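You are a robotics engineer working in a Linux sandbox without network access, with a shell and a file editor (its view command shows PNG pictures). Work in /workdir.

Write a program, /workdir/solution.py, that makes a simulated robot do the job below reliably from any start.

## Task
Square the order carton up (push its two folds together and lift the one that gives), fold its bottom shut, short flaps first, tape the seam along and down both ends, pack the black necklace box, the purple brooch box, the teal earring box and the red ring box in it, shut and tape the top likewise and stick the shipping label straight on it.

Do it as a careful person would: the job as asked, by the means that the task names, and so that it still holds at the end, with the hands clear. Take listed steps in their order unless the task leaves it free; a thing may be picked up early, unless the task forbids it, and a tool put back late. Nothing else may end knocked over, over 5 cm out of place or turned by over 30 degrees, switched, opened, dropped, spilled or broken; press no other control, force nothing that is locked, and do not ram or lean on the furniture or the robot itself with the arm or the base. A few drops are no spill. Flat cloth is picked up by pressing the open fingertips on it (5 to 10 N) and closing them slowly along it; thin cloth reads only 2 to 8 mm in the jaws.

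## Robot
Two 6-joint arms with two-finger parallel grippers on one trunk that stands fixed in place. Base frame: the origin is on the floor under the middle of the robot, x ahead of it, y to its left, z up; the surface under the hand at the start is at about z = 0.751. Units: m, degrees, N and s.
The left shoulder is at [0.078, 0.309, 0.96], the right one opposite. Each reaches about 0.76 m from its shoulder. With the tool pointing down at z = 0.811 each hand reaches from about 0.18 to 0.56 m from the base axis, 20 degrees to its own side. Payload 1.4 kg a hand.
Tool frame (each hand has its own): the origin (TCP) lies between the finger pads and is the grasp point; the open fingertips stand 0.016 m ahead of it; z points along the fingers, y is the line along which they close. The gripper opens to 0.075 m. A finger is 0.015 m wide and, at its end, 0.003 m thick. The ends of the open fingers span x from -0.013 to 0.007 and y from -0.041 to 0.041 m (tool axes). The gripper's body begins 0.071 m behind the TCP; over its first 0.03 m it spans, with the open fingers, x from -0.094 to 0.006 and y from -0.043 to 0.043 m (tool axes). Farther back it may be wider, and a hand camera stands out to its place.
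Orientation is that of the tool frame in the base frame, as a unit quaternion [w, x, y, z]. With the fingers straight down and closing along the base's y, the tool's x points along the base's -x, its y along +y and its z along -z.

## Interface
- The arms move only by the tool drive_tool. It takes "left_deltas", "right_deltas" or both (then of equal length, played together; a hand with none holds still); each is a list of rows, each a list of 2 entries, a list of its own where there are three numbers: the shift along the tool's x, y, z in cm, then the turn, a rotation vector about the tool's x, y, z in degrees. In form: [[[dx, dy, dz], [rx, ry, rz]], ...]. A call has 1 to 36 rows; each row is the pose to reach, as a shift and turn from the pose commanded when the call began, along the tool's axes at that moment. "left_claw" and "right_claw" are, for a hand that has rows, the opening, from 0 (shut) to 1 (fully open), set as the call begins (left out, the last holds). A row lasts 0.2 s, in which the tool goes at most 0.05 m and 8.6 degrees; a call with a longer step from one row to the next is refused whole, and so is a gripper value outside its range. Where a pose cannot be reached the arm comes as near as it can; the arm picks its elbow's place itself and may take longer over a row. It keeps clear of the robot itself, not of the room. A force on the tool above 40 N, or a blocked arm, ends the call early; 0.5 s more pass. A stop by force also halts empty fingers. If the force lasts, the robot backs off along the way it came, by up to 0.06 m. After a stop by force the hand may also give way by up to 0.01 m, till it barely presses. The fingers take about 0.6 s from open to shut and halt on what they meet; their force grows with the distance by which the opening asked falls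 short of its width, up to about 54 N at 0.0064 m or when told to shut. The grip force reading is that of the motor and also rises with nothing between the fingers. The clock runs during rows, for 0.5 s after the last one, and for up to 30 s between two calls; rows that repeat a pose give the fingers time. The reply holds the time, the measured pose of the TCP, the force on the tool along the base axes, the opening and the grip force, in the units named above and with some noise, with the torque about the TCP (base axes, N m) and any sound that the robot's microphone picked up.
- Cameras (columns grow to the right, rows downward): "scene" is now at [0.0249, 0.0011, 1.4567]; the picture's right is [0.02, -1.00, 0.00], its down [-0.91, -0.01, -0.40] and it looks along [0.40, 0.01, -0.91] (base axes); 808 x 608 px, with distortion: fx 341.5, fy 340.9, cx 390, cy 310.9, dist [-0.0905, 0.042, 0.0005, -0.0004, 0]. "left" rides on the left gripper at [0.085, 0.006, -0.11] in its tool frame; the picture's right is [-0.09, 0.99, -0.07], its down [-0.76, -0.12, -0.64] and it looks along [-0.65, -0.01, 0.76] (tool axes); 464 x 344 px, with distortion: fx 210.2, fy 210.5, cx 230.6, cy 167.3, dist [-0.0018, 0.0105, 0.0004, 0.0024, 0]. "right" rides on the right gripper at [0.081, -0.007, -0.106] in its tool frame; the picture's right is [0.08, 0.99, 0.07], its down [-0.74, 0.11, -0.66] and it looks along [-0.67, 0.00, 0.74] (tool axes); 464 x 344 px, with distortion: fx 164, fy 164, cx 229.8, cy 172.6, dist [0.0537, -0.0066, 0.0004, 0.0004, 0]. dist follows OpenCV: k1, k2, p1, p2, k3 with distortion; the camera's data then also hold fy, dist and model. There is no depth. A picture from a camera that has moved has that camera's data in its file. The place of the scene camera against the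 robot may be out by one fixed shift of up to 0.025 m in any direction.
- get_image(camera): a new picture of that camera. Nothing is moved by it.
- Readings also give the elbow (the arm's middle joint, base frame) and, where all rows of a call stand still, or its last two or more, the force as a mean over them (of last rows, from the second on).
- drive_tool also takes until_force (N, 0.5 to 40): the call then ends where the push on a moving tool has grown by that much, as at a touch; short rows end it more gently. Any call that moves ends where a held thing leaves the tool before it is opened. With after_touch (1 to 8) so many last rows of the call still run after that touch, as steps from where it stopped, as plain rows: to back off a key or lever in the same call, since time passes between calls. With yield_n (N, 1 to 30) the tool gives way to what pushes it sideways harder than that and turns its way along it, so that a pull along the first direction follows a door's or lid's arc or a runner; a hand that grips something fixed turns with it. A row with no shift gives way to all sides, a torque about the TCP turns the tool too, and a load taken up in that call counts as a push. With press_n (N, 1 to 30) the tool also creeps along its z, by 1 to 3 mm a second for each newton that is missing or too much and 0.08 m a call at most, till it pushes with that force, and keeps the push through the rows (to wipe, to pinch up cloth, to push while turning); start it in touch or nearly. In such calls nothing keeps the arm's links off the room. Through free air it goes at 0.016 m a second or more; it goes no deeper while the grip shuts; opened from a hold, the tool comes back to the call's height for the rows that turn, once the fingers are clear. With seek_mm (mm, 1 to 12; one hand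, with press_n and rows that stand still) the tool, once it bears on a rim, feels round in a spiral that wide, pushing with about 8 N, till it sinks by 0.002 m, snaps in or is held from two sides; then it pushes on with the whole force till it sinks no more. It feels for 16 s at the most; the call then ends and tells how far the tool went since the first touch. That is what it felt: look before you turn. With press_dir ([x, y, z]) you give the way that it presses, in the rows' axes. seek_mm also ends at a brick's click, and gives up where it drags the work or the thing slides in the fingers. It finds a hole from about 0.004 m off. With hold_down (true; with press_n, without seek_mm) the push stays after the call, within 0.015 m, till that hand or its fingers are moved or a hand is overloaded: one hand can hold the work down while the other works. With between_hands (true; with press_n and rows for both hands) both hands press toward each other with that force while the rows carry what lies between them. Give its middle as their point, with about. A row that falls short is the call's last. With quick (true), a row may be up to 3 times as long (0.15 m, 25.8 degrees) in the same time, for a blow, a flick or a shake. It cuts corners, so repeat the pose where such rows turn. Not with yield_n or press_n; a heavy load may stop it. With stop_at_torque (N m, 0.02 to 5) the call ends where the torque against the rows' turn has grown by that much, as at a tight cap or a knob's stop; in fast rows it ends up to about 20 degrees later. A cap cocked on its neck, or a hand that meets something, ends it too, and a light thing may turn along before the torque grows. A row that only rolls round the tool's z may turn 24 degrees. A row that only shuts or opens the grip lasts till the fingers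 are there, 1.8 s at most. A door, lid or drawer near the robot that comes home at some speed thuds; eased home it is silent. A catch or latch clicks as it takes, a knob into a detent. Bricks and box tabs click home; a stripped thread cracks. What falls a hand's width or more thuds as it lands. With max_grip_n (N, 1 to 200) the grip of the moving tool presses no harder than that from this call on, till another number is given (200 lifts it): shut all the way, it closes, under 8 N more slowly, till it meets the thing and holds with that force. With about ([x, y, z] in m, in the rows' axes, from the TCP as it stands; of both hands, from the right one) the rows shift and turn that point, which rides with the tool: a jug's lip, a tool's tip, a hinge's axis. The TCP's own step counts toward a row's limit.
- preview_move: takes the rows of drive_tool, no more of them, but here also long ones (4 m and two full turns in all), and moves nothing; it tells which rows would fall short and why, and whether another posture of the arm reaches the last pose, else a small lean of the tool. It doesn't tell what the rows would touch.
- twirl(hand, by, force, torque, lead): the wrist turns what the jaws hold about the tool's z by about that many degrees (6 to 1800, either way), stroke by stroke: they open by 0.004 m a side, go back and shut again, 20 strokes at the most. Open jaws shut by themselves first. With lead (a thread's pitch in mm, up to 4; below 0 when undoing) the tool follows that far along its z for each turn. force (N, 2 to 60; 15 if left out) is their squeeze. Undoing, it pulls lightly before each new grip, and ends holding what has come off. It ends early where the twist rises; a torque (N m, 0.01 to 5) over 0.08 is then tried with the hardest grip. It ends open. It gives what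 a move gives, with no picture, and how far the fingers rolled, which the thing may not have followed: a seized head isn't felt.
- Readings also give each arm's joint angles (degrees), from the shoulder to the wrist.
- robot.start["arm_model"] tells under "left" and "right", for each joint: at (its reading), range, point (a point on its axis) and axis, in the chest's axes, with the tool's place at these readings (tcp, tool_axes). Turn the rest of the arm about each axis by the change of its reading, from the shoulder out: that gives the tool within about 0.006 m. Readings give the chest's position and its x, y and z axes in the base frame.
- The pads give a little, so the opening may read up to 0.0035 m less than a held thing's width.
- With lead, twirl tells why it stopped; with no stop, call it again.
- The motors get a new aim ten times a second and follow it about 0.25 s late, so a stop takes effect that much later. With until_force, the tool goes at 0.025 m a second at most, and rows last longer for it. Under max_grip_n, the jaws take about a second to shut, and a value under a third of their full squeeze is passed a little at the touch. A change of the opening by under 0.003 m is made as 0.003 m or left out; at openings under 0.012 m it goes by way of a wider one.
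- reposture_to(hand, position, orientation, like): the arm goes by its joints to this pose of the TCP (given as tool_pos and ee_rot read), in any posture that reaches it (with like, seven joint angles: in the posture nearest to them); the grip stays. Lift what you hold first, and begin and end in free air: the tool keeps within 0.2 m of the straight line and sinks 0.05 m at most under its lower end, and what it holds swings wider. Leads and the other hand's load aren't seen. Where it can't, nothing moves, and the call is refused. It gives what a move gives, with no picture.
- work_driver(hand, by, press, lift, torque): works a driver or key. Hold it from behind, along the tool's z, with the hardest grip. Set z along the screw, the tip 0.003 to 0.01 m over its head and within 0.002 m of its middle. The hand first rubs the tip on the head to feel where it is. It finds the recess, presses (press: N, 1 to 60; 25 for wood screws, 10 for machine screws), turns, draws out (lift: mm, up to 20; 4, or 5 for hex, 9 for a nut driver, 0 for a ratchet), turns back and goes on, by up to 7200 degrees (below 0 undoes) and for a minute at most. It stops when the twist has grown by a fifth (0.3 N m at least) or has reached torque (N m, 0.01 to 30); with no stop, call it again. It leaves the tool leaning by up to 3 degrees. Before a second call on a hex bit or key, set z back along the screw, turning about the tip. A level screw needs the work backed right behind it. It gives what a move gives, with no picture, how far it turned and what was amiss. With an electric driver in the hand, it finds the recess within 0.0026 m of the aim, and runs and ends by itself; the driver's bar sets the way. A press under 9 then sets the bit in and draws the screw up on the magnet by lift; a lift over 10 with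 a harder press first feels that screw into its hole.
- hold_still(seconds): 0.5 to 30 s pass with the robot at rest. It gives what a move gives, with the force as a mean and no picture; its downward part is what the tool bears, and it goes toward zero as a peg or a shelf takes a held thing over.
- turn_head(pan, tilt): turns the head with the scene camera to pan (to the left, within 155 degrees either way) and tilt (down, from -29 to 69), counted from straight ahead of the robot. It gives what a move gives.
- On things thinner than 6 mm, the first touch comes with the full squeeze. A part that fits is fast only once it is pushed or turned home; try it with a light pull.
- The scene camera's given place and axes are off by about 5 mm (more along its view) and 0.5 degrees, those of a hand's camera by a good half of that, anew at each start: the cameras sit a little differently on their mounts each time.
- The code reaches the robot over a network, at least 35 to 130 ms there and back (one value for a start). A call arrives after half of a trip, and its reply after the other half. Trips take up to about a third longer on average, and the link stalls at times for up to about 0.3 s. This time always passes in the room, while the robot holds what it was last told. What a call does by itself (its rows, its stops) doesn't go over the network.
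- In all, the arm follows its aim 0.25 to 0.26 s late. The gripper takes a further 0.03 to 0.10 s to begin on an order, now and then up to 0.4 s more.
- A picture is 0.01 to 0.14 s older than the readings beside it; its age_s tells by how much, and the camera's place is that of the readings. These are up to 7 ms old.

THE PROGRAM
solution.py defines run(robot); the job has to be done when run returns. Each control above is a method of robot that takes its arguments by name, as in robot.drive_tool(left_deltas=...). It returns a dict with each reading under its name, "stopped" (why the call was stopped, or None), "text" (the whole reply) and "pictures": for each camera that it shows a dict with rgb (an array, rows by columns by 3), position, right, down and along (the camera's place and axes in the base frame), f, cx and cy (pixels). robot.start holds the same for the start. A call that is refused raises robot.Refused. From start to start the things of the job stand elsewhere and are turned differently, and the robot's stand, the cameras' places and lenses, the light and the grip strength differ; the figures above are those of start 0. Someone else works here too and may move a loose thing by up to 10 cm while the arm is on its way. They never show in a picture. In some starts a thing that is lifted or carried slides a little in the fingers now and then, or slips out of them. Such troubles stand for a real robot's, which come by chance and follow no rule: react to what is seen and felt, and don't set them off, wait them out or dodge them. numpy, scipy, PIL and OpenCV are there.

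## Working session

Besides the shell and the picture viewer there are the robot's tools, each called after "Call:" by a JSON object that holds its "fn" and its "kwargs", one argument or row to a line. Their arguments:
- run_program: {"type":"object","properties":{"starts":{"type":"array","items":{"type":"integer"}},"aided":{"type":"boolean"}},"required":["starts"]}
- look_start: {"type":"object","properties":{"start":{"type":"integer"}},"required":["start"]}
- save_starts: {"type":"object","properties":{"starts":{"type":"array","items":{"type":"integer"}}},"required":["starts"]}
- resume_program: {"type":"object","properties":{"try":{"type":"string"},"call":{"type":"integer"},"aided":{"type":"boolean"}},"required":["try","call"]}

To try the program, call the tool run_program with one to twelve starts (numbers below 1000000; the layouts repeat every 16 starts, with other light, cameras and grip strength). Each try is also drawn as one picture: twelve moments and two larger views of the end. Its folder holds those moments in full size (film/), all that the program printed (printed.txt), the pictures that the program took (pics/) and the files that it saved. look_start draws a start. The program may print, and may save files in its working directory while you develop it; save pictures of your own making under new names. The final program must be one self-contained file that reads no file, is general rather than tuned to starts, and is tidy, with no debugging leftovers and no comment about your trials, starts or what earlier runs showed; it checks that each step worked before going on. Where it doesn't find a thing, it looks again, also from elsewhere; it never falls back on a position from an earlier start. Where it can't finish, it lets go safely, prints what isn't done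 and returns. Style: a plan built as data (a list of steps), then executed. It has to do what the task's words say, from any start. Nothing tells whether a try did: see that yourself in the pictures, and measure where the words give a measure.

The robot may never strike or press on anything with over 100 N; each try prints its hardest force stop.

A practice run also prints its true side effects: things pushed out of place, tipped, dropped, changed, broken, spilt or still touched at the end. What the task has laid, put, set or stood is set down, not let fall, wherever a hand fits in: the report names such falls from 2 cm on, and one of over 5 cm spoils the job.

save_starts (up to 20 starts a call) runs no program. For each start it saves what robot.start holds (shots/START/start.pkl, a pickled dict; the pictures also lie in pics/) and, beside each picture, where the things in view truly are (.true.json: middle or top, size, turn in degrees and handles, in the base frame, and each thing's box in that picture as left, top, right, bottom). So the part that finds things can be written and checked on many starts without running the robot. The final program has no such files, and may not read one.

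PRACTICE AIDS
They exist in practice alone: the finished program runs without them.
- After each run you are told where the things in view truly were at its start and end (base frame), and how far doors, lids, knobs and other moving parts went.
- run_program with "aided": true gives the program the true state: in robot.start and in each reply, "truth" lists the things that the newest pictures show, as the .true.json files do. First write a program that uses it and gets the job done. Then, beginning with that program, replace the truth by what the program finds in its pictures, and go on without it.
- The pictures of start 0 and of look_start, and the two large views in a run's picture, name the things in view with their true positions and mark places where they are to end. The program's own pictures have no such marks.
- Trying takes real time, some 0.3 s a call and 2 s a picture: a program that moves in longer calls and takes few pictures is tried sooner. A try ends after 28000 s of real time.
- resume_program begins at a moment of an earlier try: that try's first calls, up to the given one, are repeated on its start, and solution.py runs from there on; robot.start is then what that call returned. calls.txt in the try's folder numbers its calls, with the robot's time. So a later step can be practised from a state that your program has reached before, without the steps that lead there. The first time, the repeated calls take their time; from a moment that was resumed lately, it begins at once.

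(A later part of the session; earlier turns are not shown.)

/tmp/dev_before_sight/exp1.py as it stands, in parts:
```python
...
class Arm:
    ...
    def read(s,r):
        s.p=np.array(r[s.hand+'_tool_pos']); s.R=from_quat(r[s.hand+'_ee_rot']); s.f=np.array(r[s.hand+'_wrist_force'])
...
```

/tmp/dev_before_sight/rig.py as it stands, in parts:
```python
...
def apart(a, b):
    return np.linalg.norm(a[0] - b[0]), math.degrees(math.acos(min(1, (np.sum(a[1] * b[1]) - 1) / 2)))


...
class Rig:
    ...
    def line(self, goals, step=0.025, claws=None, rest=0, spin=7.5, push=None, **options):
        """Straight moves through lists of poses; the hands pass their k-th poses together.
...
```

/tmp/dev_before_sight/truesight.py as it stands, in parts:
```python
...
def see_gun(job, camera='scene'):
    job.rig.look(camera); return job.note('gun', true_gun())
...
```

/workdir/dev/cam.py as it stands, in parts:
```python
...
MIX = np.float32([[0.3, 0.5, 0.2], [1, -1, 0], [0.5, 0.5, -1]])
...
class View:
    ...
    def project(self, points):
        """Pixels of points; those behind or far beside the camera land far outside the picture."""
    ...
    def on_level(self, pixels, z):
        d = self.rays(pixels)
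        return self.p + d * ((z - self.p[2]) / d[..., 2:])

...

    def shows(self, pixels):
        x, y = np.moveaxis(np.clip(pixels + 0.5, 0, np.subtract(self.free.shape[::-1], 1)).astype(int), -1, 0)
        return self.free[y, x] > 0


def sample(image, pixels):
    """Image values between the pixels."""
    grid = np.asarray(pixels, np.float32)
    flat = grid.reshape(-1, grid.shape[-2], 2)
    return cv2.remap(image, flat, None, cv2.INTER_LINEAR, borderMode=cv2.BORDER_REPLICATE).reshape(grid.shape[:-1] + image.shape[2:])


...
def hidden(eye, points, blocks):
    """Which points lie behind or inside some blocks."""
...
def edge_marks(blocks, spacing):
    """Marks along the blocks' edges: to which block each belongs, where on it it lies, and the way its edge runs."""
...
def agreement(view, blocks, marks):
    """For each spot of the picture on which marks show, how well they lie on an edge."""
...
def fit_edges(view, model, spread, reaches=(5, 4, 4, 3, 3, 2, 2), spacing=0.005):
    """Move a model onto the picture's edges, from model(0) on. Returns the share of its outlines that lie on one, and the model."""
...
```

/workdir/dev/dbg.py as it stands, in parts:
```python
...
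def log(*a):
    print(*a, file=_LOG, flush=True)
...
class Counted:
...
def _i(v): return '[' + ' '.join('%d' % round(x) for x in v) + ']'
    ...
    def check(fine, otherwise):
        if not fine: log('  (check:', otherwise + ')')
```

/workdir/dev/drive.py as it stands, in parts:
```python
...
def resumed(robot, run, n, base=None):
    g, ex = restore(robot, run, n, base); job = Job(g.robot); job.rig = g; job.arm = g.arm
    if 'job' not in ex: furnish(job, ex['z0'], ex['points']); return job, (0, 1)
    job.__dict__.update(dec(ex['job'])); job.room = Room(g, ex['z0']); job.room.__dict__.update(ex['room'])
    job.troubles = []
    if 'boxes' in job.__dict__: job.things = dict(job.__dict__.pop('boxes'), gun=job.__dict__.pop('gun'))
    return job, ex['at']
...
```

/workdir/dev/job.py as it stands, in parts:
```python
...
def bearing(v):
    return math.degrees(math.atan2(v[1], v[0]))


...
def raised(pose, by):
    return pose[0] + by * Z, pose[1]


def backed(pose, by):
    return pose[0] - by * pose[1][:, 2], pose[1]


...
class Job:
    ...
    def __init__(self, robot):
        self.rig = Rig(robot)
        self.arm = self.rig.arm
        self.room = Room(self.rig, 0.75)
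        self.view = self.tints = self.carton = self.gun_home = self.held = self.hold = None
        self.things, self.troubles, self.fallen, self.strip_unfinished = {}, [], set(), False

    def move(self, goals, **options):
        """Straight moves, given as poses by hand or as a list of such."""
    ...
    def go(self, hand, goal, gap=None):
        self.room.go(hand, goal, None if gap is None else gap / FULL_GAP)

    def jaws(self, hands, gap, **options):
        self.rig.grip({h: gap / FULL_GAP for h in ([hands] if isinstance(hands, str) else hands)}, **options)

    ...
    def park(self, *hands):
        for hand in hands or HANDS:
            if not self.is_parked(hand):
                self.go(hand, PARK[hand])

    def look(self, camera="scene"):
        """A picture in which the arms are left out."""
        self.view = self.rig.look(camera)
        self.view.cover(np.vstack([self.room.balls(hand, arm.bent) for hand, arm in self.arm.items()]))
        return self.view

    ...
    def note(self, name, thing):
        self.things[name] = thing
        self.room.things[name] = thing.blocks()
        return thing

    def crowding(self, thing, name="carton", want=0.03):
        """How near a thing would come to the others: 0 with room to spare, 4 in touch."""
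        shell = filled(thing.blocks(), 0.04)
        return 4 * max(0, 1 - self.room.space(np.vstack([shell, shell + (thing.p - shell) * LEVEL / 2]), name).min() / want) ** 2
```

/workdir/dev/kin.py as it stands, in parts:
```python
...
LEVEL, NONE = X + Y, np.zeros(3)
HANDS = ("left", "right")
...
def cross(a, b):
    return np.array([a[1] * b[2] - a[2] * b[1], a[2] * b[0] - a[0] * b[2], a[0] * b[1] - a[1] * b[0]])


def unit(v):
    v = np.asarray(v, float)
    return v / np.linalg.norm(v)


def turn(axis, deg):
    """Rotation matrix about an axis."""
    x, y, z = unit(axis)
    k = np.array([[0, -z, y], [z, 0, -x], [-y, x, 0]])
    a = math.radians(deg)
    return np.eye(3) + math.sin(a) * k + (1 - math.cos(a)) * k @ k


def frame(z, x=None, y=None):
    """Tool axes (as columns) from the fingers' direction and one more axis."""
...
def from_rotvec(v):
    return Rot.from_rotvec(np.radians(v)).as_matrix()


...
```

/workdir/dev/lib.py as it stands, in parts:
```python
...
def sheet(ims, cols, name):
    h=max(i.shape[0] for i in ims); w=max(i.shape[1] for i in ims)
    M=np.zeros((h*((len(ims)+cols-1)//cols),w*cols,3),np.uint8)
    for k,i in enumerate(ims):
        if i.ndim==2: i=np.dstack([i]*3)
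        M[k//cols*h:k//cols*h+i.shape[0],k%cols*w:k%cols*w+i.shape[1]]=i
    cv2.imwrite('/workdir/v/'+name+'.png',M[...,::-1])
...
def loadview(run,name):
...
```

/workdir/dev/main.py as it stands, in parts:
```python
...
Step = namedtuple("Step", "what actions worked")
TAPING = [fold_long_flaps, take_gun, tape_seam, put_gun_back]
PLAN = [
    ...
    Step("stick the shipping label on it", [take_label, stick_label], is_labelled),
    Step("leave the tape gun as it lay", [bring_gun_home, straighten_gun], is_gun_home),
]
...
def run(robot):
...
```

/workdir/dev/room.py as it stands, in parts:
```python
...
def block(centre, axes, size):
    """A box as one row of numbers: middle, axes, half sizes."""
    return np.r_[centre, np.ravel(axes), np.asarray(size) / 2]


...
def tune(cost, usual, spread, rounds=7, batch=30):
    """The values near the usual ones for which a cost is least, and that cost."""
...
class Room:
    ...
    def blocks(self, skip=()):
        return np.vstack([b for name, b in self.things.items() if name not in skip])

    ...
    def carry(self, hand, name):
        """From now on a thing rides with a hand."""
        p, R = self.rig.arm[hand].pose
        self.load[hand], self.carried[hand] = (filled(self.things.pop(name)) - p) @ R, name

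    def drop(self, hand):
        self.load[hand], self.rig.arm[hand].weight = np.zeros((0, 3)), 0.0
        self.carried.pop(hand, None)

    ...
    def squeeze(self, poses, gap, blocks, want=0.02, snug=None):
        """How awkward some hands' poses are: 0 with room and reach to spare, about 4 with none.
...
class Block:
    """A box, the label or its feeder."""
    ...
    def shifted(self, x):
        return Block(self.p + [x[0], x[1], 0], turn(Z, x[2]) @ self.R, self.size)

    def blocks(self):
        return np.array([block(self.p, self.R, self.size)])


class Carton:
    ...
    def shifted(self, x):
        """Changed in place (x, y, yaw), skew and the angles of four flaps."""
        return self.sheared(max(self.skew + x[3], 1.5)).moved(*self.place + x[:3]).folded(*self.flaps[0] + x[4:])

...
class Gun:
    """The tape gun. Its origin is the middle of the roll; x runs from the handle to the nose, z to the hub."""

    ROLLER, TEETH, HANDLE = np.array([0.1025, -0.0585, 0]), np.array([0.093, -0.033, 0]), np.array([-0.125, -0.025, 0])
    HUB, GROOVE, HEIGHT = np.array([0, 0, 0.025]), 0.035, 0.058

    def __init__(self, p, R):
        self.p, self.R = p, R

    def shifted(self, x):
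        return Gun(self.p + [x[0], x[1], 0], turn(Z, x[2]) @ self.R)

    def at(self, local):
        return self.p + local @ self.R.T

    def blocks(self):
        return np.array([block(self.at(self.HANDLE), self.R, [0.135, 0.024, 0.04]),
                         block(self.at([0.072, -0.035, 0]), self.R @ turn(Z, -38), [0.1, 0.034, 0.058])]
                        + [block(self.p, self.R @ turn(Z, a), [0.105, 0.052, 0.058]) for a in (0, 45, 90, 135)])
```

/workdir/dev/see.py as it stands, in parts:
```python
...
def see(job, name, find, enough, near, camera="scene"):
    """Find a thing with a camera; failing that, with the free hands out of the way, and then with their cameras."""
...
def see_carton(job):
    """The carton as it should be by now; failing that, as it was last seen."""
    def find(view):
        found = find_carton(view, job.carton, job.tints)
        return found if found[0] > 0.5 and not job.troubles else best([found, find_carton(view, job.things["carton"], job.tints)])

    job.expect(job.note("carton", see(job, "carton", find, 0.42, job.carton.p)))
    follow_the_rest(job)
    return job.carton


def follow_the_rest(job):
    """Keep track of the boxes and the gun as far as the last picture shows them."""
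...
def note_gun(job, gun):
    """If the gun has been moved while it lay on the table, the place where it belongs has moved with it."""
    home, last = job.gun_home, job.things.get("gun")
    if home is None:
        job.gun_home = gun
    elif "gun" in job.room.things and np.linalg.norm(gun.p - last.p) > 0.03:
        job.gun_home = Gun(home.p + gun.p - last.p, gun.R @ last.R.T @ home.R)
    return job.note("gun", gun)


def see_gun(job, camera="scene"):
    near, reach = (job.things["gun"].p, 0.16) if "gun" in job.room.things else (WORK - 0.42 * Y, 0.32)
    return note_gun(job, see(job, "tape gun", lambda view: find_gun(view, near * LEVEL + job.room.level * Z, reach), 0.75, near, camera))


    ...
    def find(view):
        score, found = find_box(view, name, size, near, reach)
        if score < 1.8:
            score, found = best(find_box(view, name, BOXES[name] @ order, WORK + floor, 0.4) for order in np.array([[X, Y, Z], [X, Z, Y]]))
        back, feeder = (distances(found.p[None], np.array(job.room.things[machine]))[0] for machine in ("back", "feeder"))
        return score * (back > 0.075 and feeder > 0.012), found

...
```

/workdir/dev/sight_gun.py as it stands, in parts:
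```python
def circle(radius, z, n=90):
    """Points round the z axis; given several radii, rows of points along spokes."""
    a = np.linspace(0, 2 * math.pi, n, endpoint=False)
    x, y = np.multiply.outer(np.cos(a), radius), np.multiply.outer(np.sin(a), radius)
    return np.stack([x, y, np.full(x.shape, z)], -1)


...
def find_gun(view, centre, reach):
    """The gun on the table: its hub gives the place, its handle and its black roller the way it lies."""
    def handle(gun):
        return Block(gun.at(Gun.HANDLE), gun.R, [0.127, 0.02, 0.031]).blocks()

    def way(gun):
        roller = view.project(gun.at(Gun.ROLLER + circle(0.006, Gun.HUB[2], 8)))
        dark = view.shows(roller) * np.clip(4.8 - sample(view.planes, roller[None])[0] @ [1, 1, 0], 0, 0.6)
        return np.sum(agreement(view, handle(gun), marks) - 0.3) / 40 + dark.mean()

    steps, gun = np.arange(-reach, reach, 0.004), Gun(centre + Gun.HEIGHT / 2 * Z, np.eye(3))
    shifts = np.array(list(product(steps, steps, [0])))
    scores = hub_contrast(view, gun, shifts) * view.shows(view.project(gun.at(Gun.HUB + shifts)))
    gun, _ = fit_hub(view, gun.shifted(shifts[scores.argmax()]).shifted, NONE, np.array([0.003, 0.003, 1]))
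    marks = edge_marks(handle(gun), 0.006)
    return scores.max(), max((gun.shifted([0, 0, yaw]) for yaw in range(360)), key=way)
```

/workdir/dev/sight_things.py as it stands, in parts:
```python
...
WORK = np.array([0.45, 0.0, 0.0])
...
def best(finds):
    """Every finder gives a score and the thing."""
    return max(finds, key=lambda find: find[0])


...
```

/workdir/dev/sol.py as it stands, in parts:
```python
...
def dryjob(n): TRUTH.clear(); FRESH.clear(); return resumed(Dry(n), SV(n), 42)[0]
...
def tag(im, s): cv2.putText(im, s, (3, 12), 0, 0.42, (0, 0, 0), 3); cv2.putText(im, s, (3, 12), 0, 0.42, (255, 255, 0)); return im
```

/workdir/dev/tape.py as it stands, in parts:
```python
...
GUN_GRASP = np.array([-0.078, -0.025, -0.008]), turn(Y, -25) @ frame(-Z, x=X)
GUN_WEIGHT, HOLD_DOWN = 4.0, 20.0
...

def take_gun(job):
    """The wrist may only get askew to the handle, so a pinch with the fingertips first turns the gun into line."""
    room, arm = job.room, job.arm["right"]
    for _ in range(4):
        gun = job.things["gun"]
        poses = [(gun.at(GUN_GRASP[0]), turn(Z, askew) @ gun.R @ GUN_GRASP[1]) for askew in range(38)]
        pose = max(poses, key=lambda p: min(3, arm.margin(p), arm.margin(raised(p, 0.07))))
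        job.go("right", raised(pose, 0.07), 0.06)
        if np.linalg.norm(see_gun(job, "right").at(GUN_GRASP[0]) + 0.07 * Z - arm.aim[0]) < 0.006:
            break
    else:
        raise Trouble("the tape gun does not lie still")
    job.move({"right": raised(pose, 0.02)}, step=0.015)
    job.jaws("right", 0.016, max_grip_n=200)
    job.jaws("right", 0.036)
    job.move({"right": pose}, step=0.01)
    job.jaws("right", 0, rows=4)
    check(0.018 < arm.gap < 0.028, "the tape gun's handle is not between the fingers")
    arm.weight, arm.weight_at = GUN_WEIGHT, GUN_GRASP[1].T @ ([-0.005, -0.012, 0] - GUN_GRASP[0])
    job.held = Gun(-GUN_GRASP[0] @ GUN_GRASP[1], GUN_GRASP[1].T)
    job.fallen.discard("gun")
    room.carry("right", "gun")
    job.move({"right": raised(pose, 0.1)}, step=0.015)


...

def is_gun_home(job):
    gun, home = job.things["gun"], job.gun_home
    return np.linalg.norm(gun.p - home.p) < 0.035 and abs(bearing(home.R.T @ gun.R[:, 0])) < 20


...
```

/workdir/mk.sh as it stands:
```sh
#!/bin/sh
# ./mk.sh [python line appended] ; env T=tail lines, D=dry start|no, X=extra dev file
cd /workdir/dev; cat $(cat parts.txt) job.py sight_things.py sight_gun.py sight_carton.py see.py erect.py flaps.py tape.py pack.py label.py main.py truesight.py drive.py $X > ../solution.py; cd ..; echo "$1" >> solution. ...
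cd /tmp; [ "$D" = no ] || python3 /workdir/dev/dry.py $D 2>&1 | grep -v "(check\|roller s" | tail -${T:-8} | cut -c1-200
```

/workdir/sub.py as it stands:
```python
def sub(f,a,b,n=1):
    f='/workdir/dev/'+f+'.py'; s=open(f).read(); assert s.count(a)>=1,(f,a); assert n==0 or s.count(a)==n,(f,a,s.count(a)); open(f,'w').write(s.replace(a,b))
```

```bash
cd /workdir; cat dev/tgun.py | head -20; cat > /tmp/t.py <<'E'
exec(open('/workdir/dev/sol.py').read())
import glob, re
rows=[]
for f in sorted(glob.glob('/workdir/runs/0[678]*/log.txt')):
    L=open(f).read().split('\n'); run=tuple(map(int,re.findall(r'(\d+)_start(\d+)',f)[0])); done=set()
    for a,b in zip(L,L[1:]):
        m=re.match(r'\s*SEE tape gun (.) (\S+) \[\s*(\S+)\s+(\S+)\] y(\S+)',b)
        if m and a.startswith('PIC') and float(m[2])>0.9 and m[1] not in done:
            try: v=loadview(run,a.split()[1])
            except Exception as e: continue
            done.add(m[1]); z0=dryjob(run[1]%16).room.level
            g=Gun(np.array([float(m[3])/1000,float(m[4])/1000,z0+0.029]),turn(Z,float(m[5])))
            col=lambda P: np.median(sample(v.planes,v.project(g.at(P))[None])[0],0)
            rows.append(np.r_[m[1]=='s',col(circle(0.024,0.025)),col(circle(0.046,0.025)),col(np.linspace([-0.17,-0.025,0.015],[-0.09,-0.025,0.015],9)),col(Gun.ROLLER+circle(0.005,0.025)),col(circle(0.1,-0.029))])
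rows=np.array(rows); np.set_printoptions(precision=2,suppress=True,linewidth=200)
for s in (1,0):
    r=rows[rows[:,0]==s][:,1:]; print(len(r)); print(r.mean(0)); print(r.std(0))
print(rows[rows[:,0]==1][:,-3:].T[:, :30])
E
python3 /tmp/t.py 2>&1 | tail -20
```

```text
exec(open('/workdir/dev/sol.py').read())
S={}; done=set(); t0=time.time(); ims=[]
def err(b,t,per=360): return np.r_[1000*(b.p-t.p)[:2],(bearing(b.R[:,0])-bearing(t.R[:,0])+per/2)%per-per/2]
for d in dataset():
    first=d['name']=='039s'
    if not (first and d['run'][1] not in done or 'take_gun' in d['step'] and d['name'][-1]=='r' or 'put_gun' in d['step'] and d['name'][-1]=='s'): continue
    if first: done.add(d['run'][1])
    job=fakejob(d); v=job.look(); z=d['z0']; g=true_gun()
    sc,f=find_gun(v,np.array([0.5,-0.45,z]),0.28) if first else find_gun(v,g.p*LEVEL+z*Z+[.01,.01,0],0.13)
    e=err(f,g); S.setdefault(('gun',first,d['name'][-1]),[]).append(np.r_[10*sc,e])
    if (np.abs(e)>[8,8,4]).any(): print(d['id'],'%.2f'%sc,_i(e)); ims.append(tag(overlay(v,[f]),d['id']))
    if first:
        sc,f=find_flat_carton(v,z); e=err(f,d['carton']); S.setdefault(('flat',1,''),[]).append(np.r_[10*sc,e,1000*(f.p-d['carton'].p)[2]])
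        if (np.abs(e)>[6,6,2]).any(): print(d['id'],'flat %.2f'%sc,_i(e)); ims.append(tag(overlay(v,[f]),d['id']))
np.set_printoptions(precision=1)
for k in sorted(S): a=np.array(S[k]); print(*k,len(a),a.min(0),np.median(a,0),a.max(0))
print(time.time()-t0); ims and sheet(ims[:10],5,'m')
25
[4.77 0.93 0.6  5.06 0.33 0.93 4.83 0.9  0.59 4.23 0.07 0.11 4.83 0.54 0.88]
[0.13 0.15 0.11 0.12 0.1  0.15 0.12 0.16 0.11 0.14 0.06 0.05 0.19 0.14 0.41]
18
[4.81 0.88 0.59 5.07 0.31 0.9  4.75 0.93 0.6  4.75 0.57 0.79 4.8  0.56 0.78]
[0.08 0.06 0.12 0.08 0.05 0.13 0.09 0.1  0.12 0.19 0.21 0.35 0.11 0.16 0.25]
[[4.72 4.78 4.63 4.49 4.77 4.95 4.73 4.78 4.63 4.49 4.76 4.95 4.72 5.02 4.98 4.91 4.76 5.07 5.   5.35 4.91 4.85 4.85 4.64 4.89]
 [0.51 0.6  0.71 0.5  0.47 0.58 0.51 0.59 0.71 0.49 0.47 0.57 0.51 0.75 0.77 0.74 0.56 0.31 0.31 0.21 0.44 0.64 0.48 0.51 0.67]
 [1.22 0.81 0.77 1.99 0.93 0.49 1.22 0.8  0.76 2.03 0.92 0.49 1.22 0.58 0.46 0.57 0.5  0.84 0.85 0.54 0.5  0.66 0.99 0.85 1.05]]
```

```bash
cd /workdir && cat >> dev/sight_gun.py <<'E'


def gun_spots():
    """Spots all over the gun: where each lies, the way it looks, and whether it is red (0), yellow (1) or black (2)."""
    parts = [(circle(r, Gun.HUB[2], n), Z, r > Gun.GROOVE) for r, n in ((0.014, 6), (0.029, 14), (0.041, 18), (0.052, 22))]
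    parts.append((circle(0.048, -Gun.HUB[2], 30)[2:14], -Z, 1))
    for z in (-0.021, -0.007, 0.007, 0.021):
        parts += [(circle(Gun.RADIUS, z, 24), circle(1, 0, 24), 1), (Gun.ROLLER + circle(0.008, np.sign(z) * 0.027, 3), np.sign(z) * Z, 2)]
    for y, z, face in ((0.01, 0.008, Y), (0.01, -0.008, Y), (0.005, 0.015, Z), (-0.005, 0.015, Z)):
        parts += [(Gun.HANDLE + side * np.linspace([-0.06, y, z], [0.06, y, z], 10), side * face, 0) for side in (1, -1)]
    rows = np.vstack([np.c_[points, 0 * points + face, np.full(len(points), colour)] for points, face, colour in parts])
    return rows[:, :3], rows[:, 3:6], rows[:, 6].astype(int)


SPOTS, SPOT_FACES, SPOT_COLOURS = gun_spots()


def facing(view, gun):
    return np.clip(3 * SPOT_FACES @ (unit(view.p - gun.p) @ gun.R), 0, 1)


def gun_colours(view, gun):
    seen = sample(view.planes, view.project(gun.at(SPOTS))[None])[0]
    return np.array([np.median(seen[(SPOT_COLOURS == k) & (SPOT_FACES[:, 2] > 0)], 0) for k in range(3)])


def find_fallen_gun(view, centre, reach, colours, screens):
    """The gun on its plate, on its hub or on its rim: its spots have their own colours rather than the table's."""
    def unlike(colour):
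        return np.linalg.norm((view.planes - colour) * [0.3, 1, 0.6], axis=2)

    def score(gun, shifts=NONE[None]):
        x, y = np.moveaxis(np.clip(view.project(gun.at(SPOTS) + shifts[:, None]) + 0.5, 0, np.subtract(free.shape[::-1], 1)).astype(int), 2, 0)
        return likely[SPOT_COLOURS, y, x] @ facing(view, gun) / 100

    table = np.log(cv2.medianBlur(view.rgb, 101) + 12.0) @ MIX.T
    free = view.free * ~hidden(view.p, view.on_level(np.indices(view.free.shape[::-1]).T, centre[2]).reshape(-1, 3), screens).reshape(view.free.shape)
    likely = np.array([free * np.clip((np.minimum(unlike(table), 0.3) - unlike(colour)) / 0.1, -0.6, 1) for colour in colours])
    shifts, found = np.array(list(product(*[np.arange(-reach, reach, 0.012)] * 2, [0]))), []
    for R, yaw in product(Gun.RESTS, range(0, 360, 15)):
        scores = score(resting_gun(centre, turn(Z, yaw) @ R), shifts)
        found.append((scores.max(), resting_gun(centre + shifts[scores.argmax()], turn(Z, yaw) @ R)))
    fits = [(tune(lambda x: 100 - 50 * score(gun.shifted(x))[0], NONE, [0.006, 0.006, 7]), gun)
            for _, gun in sorted(found, key=lambda f: -f[0])[:8]]
    return best((2 - cost / 50, gun.shifted(x)) for (x, cost), gun in fits)
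E
cat > /tmp/e.py <<'E'
from sub import sub
sub('room', '''    HUB, GROOVE, HEIGHT = np.array([0, 0, 0.025]), 0.035, 0.058
''', '''    HUB, GROOVE, RADIUS, HEIGHT = np.array([0, 0, 0.025]), 0.035, 0.056, 0.058
    RESTS = [np.eye(3), turn(X, 180)] + [turn(X, 90) @ turn(Z, spin) for spin in (7, 158, -126)]
''')
open('dev/room.py','a').write('''

def resting_gun(spot, R):
    """The gun with the middle of its roll over a spot of the table."""
    return Gun(spot + (Gun.HEIGHT / 2 * abs(R[2, 2]) + Gun.RADIUS * np.hypot(*R[:2, 2])) * Z, R)
''')
E
PYTHONPATH=. python3 /tmp/e.py; D=no ./mk.sh; cat > dev/tfall.py <<'E'
exec(open('/workdir/dev/sol.py').read())
import glob, re
def first_colours(run):
    L=open('/workdir/runs/%03d_start%d/log.txt'%run).read().split('\n')
    for a,b in zip(L,L[1:]):
        m=re.match(r'\s*SEE tape gun s (\S+) \[\s*(\S+)\s+(\S+)\] y(\S+)',b)
        if m and float(m[1])>0.9:
            try: return loadview(run,a.split()[1]), float(m[2])/1000, float(m[3])/1000, float(m[4])
            except Exception: pass
def show(v,g,s):
    im=v.rgb.copy(); c=v.project(g.at(-0.03*X)); sc=260/150; o=c-75
    im=cv2.warpAffine(v.rgb,np.array([[sc,0,-sc*o[0]],[0,sc,-sc*o[1]]]),(260,260),flags=cv2.INTER_CUBIC)
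    for p,k,w in zip((v.project(g.at(SPOTS))-o)*sc,SPOT_COLOURS,facing(v,g)):
        if w>0.3: cv2.circle(im,(int(p[0]+.5),int(p[1]+.5)),1,[(0,255,0),(0,80,255),(255,255,255)][k],-1)
    return tag(im,s)
def restname(g): return 'ABECD'[int(np.argmax([R[2]@g.R[2] for R in Gun.RESTS]))]
E
cat > /tmp/t.py <<'E'
exec(open('/workdir/dev/tfall.py').read())
ims=[]
for run,cp,names in (((80,53),None,['204s','198l']),((80,75),None,['217s','207r','211l'])):
    n=[int(x) for x in re.findall(r'CHECKPOINT\D*(\d+)',open('/workdir/runs/%03d_start%d/log.txt'%run).read())]
    print(n[-3:])
E
python3 /tmp/t.py; grep CHECKPOINT runs/080_start53/log.txt | tail -2; ls runs/080_start53 | grep -v "png\|[slr].pkl" | tr '\n' ' '; ls runs/080_start53/pics | head -3;  ls runs/080_start53/pics | wc -l; grep -n "def loadview" -A14 dev/*.py | cut -c1-220
```

```text
[4, 3, 0]
[4, 3, 0]
CHECKPOINT fold_long_flaps 3.8 s 164
CHECKPOINT take_gun 0.3 s 172
calls.txt ck104.pk ck116.pk ck131.pk ck141.pk ck164.pk ck172.pk ck48.pk ck70.pk ck76.pk ck93.pk film log.txt pics printed.txt solution.py 000_left.json
000_left.png
000_right.json
150
dev/lib.py:28:def loadview(run,name):
dev/lib.py-29-    f=rundir(run)+'/'+name; d=load(f+'.pkl'); v=View.__new__(View); v.__dict__.update(d['view']); v.rgb=np.ascontiguousarray(cv2.imread(f+'.png')[...,::-1]); v.name=name; v.cover(np.zeros((0,4)))
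dev/lib.py-30-    v.truth={t['name']:t for t in d['truth'] or []}; v.arms={}
dev/lib.py-31-    for h in HANDS:
dev/lib.py-32-        a=Arm.__new__(Arm); a.__dict__.update(d['arms'][h]); a.kin=Kinematics(h); v.arms[h]=a
dev/lib.py-33-    if name=='039s':
dev/lib.py-34-        m=load(sorted(glob.glob(rundir(run)+'/ck*.pk'))[0])['mount']['scene']; p,R=v.given; v.p,v.R=p+R@m[:3],R@from_rotvec(m[3:])
dev/lib.py-35-    if v.camera in HANDS and len(v.reading)==2:
dev/lib.py-36-        a=v.arms[v.camera]; (p0,R0),(pq,Rq),(p1,R1)=a.kin.pose(v.reading[0]),a.kin.pose(a.q),v.tool
dev/lib.py-37-        p=p0+R0@R1.T@(v.p-p1); R=R0@R1.T@v.R; v.p=p1+R1@Rq.T@(p-pq); v.R=R1@Rq.T@R
dev/lib.py-38-    return v
dev/lib.py-39-def viewnames(run): return sorted((os.path.basename(f)[:-4] for f in glob.glob(rundir(run)+'/[0-9]*[lrs].pkl')),key=lambda s:int(s[:-1]))
dev/lib.py-40-def loadcalls(run):
dev/lib.py-41-    out=[]
dev/lib.py-42-    with open(rundir(run)+'/calls.pkl','rb') as f:
```

```bash
cd /workdir && ls runs/080_start53/pics/*scene.png | xargs -n1 basename | tr '\n' ' ' | cut -c1-400; grep -m1 -B1 "SEE tape gun" runs/080_start{53,75}/log.txt | cut -c1-110; cat > /tmp/t.py <<'E'
exec(open('/workdir/dev/tfall.py').read())
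ims=[]
for run,cp,names in (((80,53),164,['204s','198l']),((80,75),177,['217s','207r','211l'])):
    job,_=resumed(Dry(run[1]%16),run,cp); d='/workdir/runs/%03d_start%d/'%run
    v=loadview(run,names[0]); f=sorted(glob.glob(d+'pics/*scene.png')); f=[x for x in f if int(x.split('/')[-1][:3])>=40][0]
    v.rgb=np.ascontiguousarray(cv2.imread(f)[...,::-1]); v.__dict__.pop('planes',None); v.__dict__.pop('smooth',None)
    col=gun_colours(v,job.gun_home); print(np.round(col.ravel(),2))
    for v in [v]+[loadview(run,n) for n in names]:
        job.arm=job.rig.arm=v.arms; job.rig.look=lambda c: v; job.look()
        t=time.time(); s,g=find_fallen_gun(v,np.array([0.45,-0.5,job.room.level]),0.3,col,job.carton.blocks())
        print(v.name,'%.2f'%s,restname(g),_i(1000*g.at(np.array([-0.039,-0.007,0]))),round(bearing(g.R[:,0])),'%.1f s'%(time.time()-t)); ims.append(show(v,g,v.name))
sheet(ims,4,'m')
E
python3 /tmp/t.py 2>&1 | tail -12
```

```text
000_scene.png 044_scene.png 045_scene.png 046_scene.png 047_scene.png 048_scene.png 049_scene.png 050_scene.png 051_scene.png 067_scene.png 081_scene.png 084_scene.png 089_scene.png 093_scene.png 111_scene.png 115_scene.png 124_scene.png 128_scene.png 138_scene.png 141_scene.png 154_scene.png 155_scene.png 157_scene.png 165_scene.png 168_scene.png 190_scene.png 206_scene.png 216_scene.png 217_scen
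runs/080_start53/log.txt-PIC 042s 
runs/080_start53/log.txt:  SEE tape gun s 0.99 [541 -576] y10 ERR [-7 4 -1] 1.0 
--
runs/080_start75/log.txt-PIC 042s 
runs/080_start75/log.txt:  SEE tape gun s 0.98 [575 -432] y15 ERR [-6 1 -1] -0.0 
  tune find_fallen_gun [0.001 -0.004 3] 84.6 
  tune find_fallen_gun [-0.006 0.005 6] 78.5 
207r 0.48 A [480 -526 779] -79 5.0 s
  tune find_fallen_gun [-0.005 -0.012 11] 87.3 
  tune find_fallen_gun [0.001 -0.001 0.011] 77.2 
  tune find_fallen_gun [0 0.002 -14] 78.4 
  tune find_fallen_gun [-0.003 0.007 -2] 86.0 
  tune find_fallen_gun [0.002 0.006 -10] 78.3 
  tune find_fallen_gun [0.006 0 -4] 84.8 
  tune find_fallen_gun [0.016 0.013 -6] 81.6 
  tune find_fallen_gun [-0.003 -0.003 5] 81.3 
211l 0.46 D [467 -504 841] 60 4.8 s
```

```bash
cd /workdir && python3 /tmp/t.py 2>&1 | grep -v "tune "
```

```text
[4.7  1.11 0.66 4.95 0.45 1.04 4.04 0.3  0.28]
204s 0.96 A [505 -589 783] 9 5.0 s
204s 0.90 C [497 -606 802] 67 5.2 s
198l 0.73 C [499 -603 802] 67 4.5 s
[4.72 0.88 0.82 4.96 0.28 1.07 4.11 0.22 0.3 ]
217s 0.56 A [538 -450 779] 15 5.1 s
217s 0.77 D [467 -507 841] 59 5.0 s
207r 0.48 A [480 -526 779] -79 4.6 s
211l 0.46 D [467 -504 841] 60 4.3 s
```

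View /workdir/v/m.png

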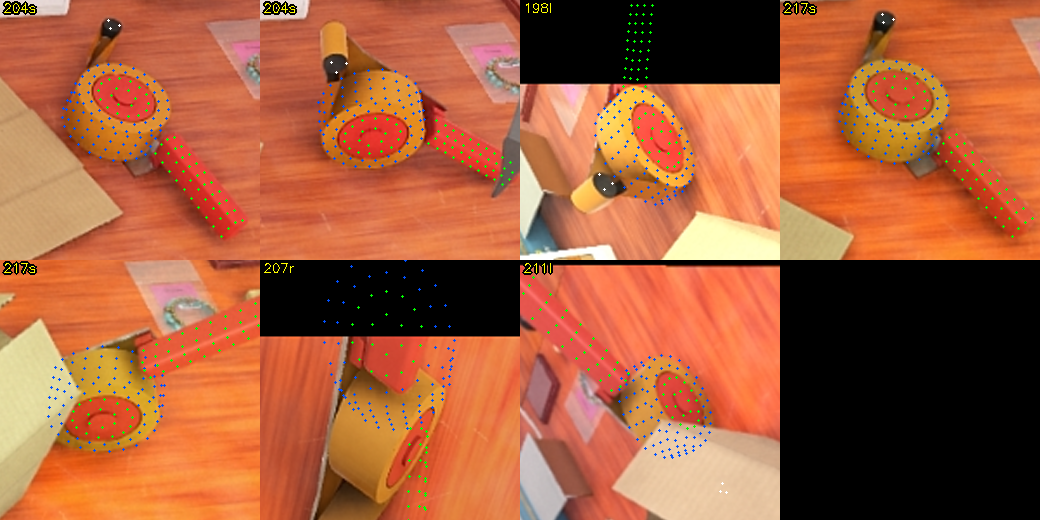

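```bash
cd /workdir && cat > /tmp/e.py <<'E'
from sub import sub
sub('room', '''    def blocks(self):
        return np.array([block(self.at(self.HANDLE), self.R, [0.135, 0.024, 0.04]),''', '''    def handle(self):
        return Block(self.at(self.HANDLE), self.R, [0.127, 0.02, 0.031])

    def blocks(self):
        return np.array([block(self.at(self.HANDLE), self.R, [0.135, 0.024, 0.04]),''')
sub('sight_gun', '''    def handle(gun):
        return Block(gun.at(Gun.HANDLE), gun.R, [0.127, 0.02, 0.031]).blocks()

''', '')
sub('sight_gun', "agreement(view, handle(gun), marks)", "agreement(view, gun.handle().blocks(), marks)")
sub('sight_gun', "edge_marks(handle(gun), 0.006)", "edge_marks(gun.handle().blocks(), 0.006)")
s=open('dev/sight_gun.py').read(); s=s[:s.index('def find_fallen_gun')]
s+='''def find_fallen_gun(view, centre, reach, colours, screens):
    """The gun on its plate, on its hub or on its rim: its spots have their own colours rather than the table's."""
    def unlike(colour):
        return np.linalg.norm((view.planes - colour) * [0.2, 1, 0.6], axis=2) + 0.02

    def score(gun, shifts=NONE[None]):
        return likely[(SPOT_COLOURS, *view.cells(view.project(gun.at(SPOTS) + shifts[:, None])))] @ facing(view, gun) / 100

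    def refine(gun):
        gun = gun.shifted(tune(lambda x: 100 - 50 * score(gun.shifted(x))[0], NONE, [0.006, 0.006, 7])[0])
        share, handle = fit_edges(view, gun.handle().shifted, [0.003, 0.003, 2], (3, 2, 2))
        return score(gun)[0] + 0.3 * share, Gun(handle.p - handle.R @ Gun.HANDLE, handle.R)

    table = np.minimum(unlike(np.log(cv2.medianBlur(view.rgb, 101) + 12.0) @ MIX.T), 0.35)
    screened = hidden(view.p, view.on_level(np.indices(table.shape[::-1]).T, centre[2]).reshape(-1, 3), screens).reshape(table.shape)
    likely = view.free * ~screened * np.clip([3 * (table - own) / (table + own) for own in map(unlike, colours)], -0.6, 1)
    shifts, found = np.array(list(product(*[np.arange(-reach, reach, 0.012)] * 2, [0]))), []
    for R in (turn(Z, yaw) @ rest for rest in Gun.RESTS for yaw in range(0, 360, 15)):
        scores = score(resting_gun(centre, R), shifts)
        found.append((scores.max(), resting_gun(centre + shifts[scores.argmax()], R)))
    return best(refine(gun) for _, gun in sorted(found, key=lambda f: -f[0])[:8])
'''
open('dev/sight_gun.py','w').write(s)
sub('cam', '''    def shows(self, pixels):
        x, y = np.moveaxis(np.clip(pixels + 0.5, 0, np.subtract(self.free.shape[::-1], 1)).astype(int), -1, 0)
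        return self.free[y, x] > 0
''', '''    def cells(self, pixels):
        """The rows and columns of some pixels."""
        return tuple(np.moveaxis(np.clip(pixels[..., ::-1] + 0.5, 0, np.subtract(self.free.shape, 1)).astype(int), -1, 0))

    def shows(self, pixels):
        return self.free[self.cells(pixels)] > 0
''')
sub('see', '''        job.gun_home = gun
    elif "gun" in job.room.things and''', '''        job.gun_home, job.gun_colours = gun, gun_colours(job.view, gun)
    elif "gun" not in job.fallen and''')
sub('see', '''    near, reach = (job.things["gun"].p, 0.16) if "gun" in job.room.things else (WORK - 0.42 * Y, 0.32)
    return note_gun(job, see(job, "tape gun", lambda view: find_gun(view, near * LEVEL + job.room.level * Z, reach), 0.75, near, camera))
''', '''    def find(view):
        if "gun" not in job.fallen or view.camera in HANDS:
            return find_gun(view, near * LEVEL + floor, reach)
        score, gun = find_fallen_gun(view, near * LEVEL + floor, reach, job.gun_colours, job.carton.blocks())
        return score + 0.3, gun

    near, reach = (job.things["gun"].p, 0.16) if "gun" in job.room.things else (WORK - 0.42 * Y, 0.32)
    floor = job.room.level * Z
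    return note_gun(job, see(job, "tape gun", find, 0.75, near, camera))
''')
sub('job', "self.gun_home = self.held", "self.gun_home = self.gun_colours = self.held")
s=open('dev/tape.py').read(); s=s[:s.index('def is_gun_home')]
s+='''def is_gun_home(job, within=(0.035, 20)):
    gun, home = job.things["gun"], job.gun_home
    return (np.array(apart((gun.p, gun.R), (home.p, home.R))) < within).all()


def nudge_gun(job):
    """Take the handle from above and bring the gun nearer to how it lay: from its hub onto its rim, from there onto its plate, then round."""
    room, arm, gun, home = job.room, job.arm["right"], job.things["gun"], job.gun_home
    others, table = room.blocks(["gun", "table"]), np.array(room.things["table"])
    way, hub = unit(gun.R[:, 0] * LEVEL), gun.R[:, 2]
    roll = turn(way, -80) if hub[2] < -0.5 else from_rotvec(45 * cross(hub, Z))

    def plan(end, pitch, back, x, y, yaw):
        spin = turn(Z, yaw + bearing(home.R[:, 0]) - bearing(way))
        grasp = gun.at([-0.085 - back ** 2, -0.025, 0]), turn(cross(way, Z), pitch) @ frame(-Z, x=end * way)
        left, lying = (resting_gun(home.p + [x, y, -Gun.HEIGHT / 2], spin @ R @ gun.R) for R in (roll, roll @ roll))
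        return grasp, (left.p + spin @ roll @ (grasp[0] - gun.p), spin @ roll @ grasp[1]), lying

    def cost(end, x):
        grasp, release, lying = plan(end, *x)
        return (room.squeeze({"right": grasp}, 0.06, others, snug=np.vstack([table, gun.blocks()])) + job.crowding(lying, "gun")
                + sum(room.squeeze({"right": pose}, 0.06, others, snug=table) for pose in (backed(grasp, 0.06), release, backed(release, 0.06))))

    tries = [(*tune(partial(cost, end), [0, 0, 0, 0, 0], [15, 0.1, 0.01, 0.01, 6] * np.array([1, 1, 3, 3, 8]) ** (hub[2] < 0.5), 8, 20), end) for end in (1, -1)]
    x, awkward, end = min(tries, key=lambda found: found[1] + abs(found[0][4]) / 30)
    log('  nudge', end, np.round(x, 3), '%.1f' % awkward)
    grasp, release, lying = plan(end, *x)
    job.go("right", backed(grasp, 0.06), 0.065)
    job.move({"right": grasp}, step=0.015)
    job.jaws("right", 0, max_grip_n=200)
    check(0.018 < arm.gap < 0.045, "the tape gun's handle is not between the fingers")
    hold_gun(job, (gun.p - grasp[0]) @ grasp[1], grasp[1].T @ gun.R)
    job.move({"right": raised(grasp, 0.04)}, step=0.015)
    job.go("right", raised(release, 0.04))
    lay_gun_down(job, release, 0.06)
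    job.note("gun", lying)
    job.park()
    see_gun(job)


def bring_gun_home(job, within=(0.035, 20)):
    for _ in range(5):
        if not is_gun_home(job, within):
            nudge_gun(job)
'''
open('dev/tape.py','w').write(s)
sub('tape', '''    arm.weight, arm.weight_at = GUN_WEIGHT, GUN_GRASP[1].T @ ([-0.005, -0.012, 0] - GUN_GRASP[0])
    job.held = Gun(-GUN_GRASP[0] @ GUN_GRASP[1], GUN_GRASP[1].T)
    job.fallen.discard("gun")
    room.carry("right", "gun")
''', '''    hold_gun(job, -GUN_GRASP[0] @ GUN_GRASP[1], GUN_GRASP[1].T)
    job.fallen.discard("gun")
''')
sub('tape', '''def take_gun(job):
    """The wrist may only get askew to the handle, so a pinch with the fingertips first turns the gun into line."""
    room, arm = job.room, job.arm["right"]
''', '''def hold_gun(job, p, R):
    """From now on the gun has this pose in the right hand."""
    job.held = Gun(p, R)
    job.arm["right"].weight, job.arm["right"].weight_at = GUN_WEIGHT, job.held.at([-0.005, -0.012, 0])
    job.room.carry("right", "gun")


def lay_gun_down(job, pose, gap):
    job.move({"right": raised(pose, 0.004)}, step=0.015)
    job.arm["right"].weight = 0.0
    job.move({"right": pose}, rest=1)
    job.jaws("right", gap)
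    job.room.drop("right")
    job.move({"right": backed(pose, 0.06)}, step=0.015)


def take_gun(job):
    """The wrist may only get askew to the handle, so a pinch with the fingertips first turns the gun into line."""
    arm = job.arm["right"]
''')
sub('main', "[bring_gun_home, straighten_gun]", "[see_gun, bring_gun_home]")
sub('main', "TAPING = [fold_long_flaps,", "TAPING = [partial(bring_gun_home, within=(0.05, 45)), fold_long_flaps,")
E
PYTHONPATH=. python3 /tmp/e.py; grep -n "def put_gun_back" -A18 dev/tape.py; sed -n '/^class Kinematics/,$p' dev/kin.py | grep -n "LOW\|HIGH\|def margin" -A1 | head -30; cat dev/truesight.py
```

```text
124:def put_gun_back(job):
125-    room, arm, home = job.room, job.arm["right"], job.gun_home
126-    held = see_held_gun(job)
127-    poses = [(home.p - R @ held.p, R) for R in (turn(Z, askew) @ home.R @ held.R.T for askew in range(42))]
128-    pose = max(poses, key=lambda p: min(3, arm.margin(p), arm.margin(raised(p, 0.07))))
129-    job.go("right", raised(pose, 0.07))
130-    job.move({"right": raised(pose, 0.004)}, step=0.015)
131-    arm.weight = 0.0
132-    job.move({"right": pose}, rest=1)
133-    job.jaws("right", 0.045)
134-    room.drop("right")
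135-    job.move({"right": raised(pose, 0.07)})
136-    job.note("gun", Gun(pose[0] + pose[1] @ held.p, pose[1] @ held.R))
137-    job.park()
138-    see_gun(job)
139-
140-
141-def is_gun_home(job, within=(0.035, 20)):
142-    gun, home = job.things["gun"], job.gun_home
7:    LOW = np.array([-148.0, -88, 2, -88, -88, -118])
8:    HIGH = np.array([148.0, 118, 175, 88, 88, 118])
9-    MASS = np.array([0.0, 1.2, 0.85, 0.45, 0.35, 0.55])
--
52:    def margin(self, p, R, zero=0.0):
53-        """Degrees that the tightest joint has to spare; below zero the pose is out of reach."""
--
55:        return float(min((q - zero - self.LOW).min(), (self.HIGH - q + zero).min(), (q[2] - self.BEND) / 2 - 4))
56-

def is_dry(job): return hasattr(type(getattr(job.rig.robot, '_r', job.rig.robot)), 'DRY')
def t_carton(job, like=None):
    c = true_carton(job.rig, 'bottom'); like = like or job.carton
    if c.R[2, 2] < -0.7: c = true_carton(job.rig, 'top')
    if c.R[2, 2] > 0.7 and like and c.R[:, 0] @ like.R[:, 0] < 0: c = Carton(c.p, c.R @ turn(Z, 180), c.skew, c.flaps[:, [2, 3, 0, 1]])
    return c
def t_block(name, size, dyaw=90):
    t = TRUTH[name]; return Block(np.array(t['centre']) + OFF, turn(Z, t['yaw'] + dyaw), size)
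def note_seen(job, name, score, thing, view, more=''):
    s = '  SEE %s %s %.2f %s y%.0f' % (name, view.camera[0], score, _i(1000 * thing.p[:2]), bearing(thing.R[:, 0])); car = 'carton' in name
    if car: s += ' sk%.0f %s' % (thing.skew, _i(thing.flaps[0]))
    if TRUTH:
        t = t_carton(job, thing) if car else true_gun() if 'gun' in name else t_block('shipping label' if name == 'label' else name, thing.size); per = 360 if car or 'gun' in name else 90 if 'red' in name else 180
        s += ' ERR %s %.1f' % (_i(1000 * (thing.p - t.p)), (bearing(thing.R[:, 0]) - bearing(t.R[:, 0]) + per / 2) % per - per / 2)
        if car: s += ' sk%.0f %s' % (thing.skew - t.skew, _i(thing.flaps[0] - t.flaps[0]))
    log(s, more)
def go_dry():
    def see_held_gun(job): job.held = Gun(-GUN_GRASP[1].T @ GUN_GRASP[0], GUN_GRASP[1].T); return job.held
    def see_held_label(job, way):
        p, R = job.arm['left'].pose; S = turn(Z, bearing(way)) @ turn(Y, DROOP); return Block(p + R @ TIP + S[:, 0] * 0.043, S, LABEL)
    globals().update(see_held_gun=see_held_gun, see_held_label=see_held_label, see_carton=lambda job: job.carton, check_unmoved=lambda job: None, see_gun=lambda job, *a: job.things['gun'],
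                     see_box=lambda job, name, *a: job.things[name], see_label=lambda job: job.things['label'])
def furnish(job, z0, points):
    job.room = Room(job.rig, z0); job.things = {}
    for name in BOXES: job.note(name, t_block(name, BOXES[name]))
    label = job.note('label', t_block('shipping label', LABEL)); way = label.R[:, 0] * np.sign(label.R[0, 0])
    f = job.note('feeder', Block(label.p + 0.026 * way - 0.0375 * Z, label.R, FEEDER))
    job.room.things['back'] = [backdrop(points)]
    job.gun_home = job.note('gun', true_gun())
    job.expect(t_carton(job))
```

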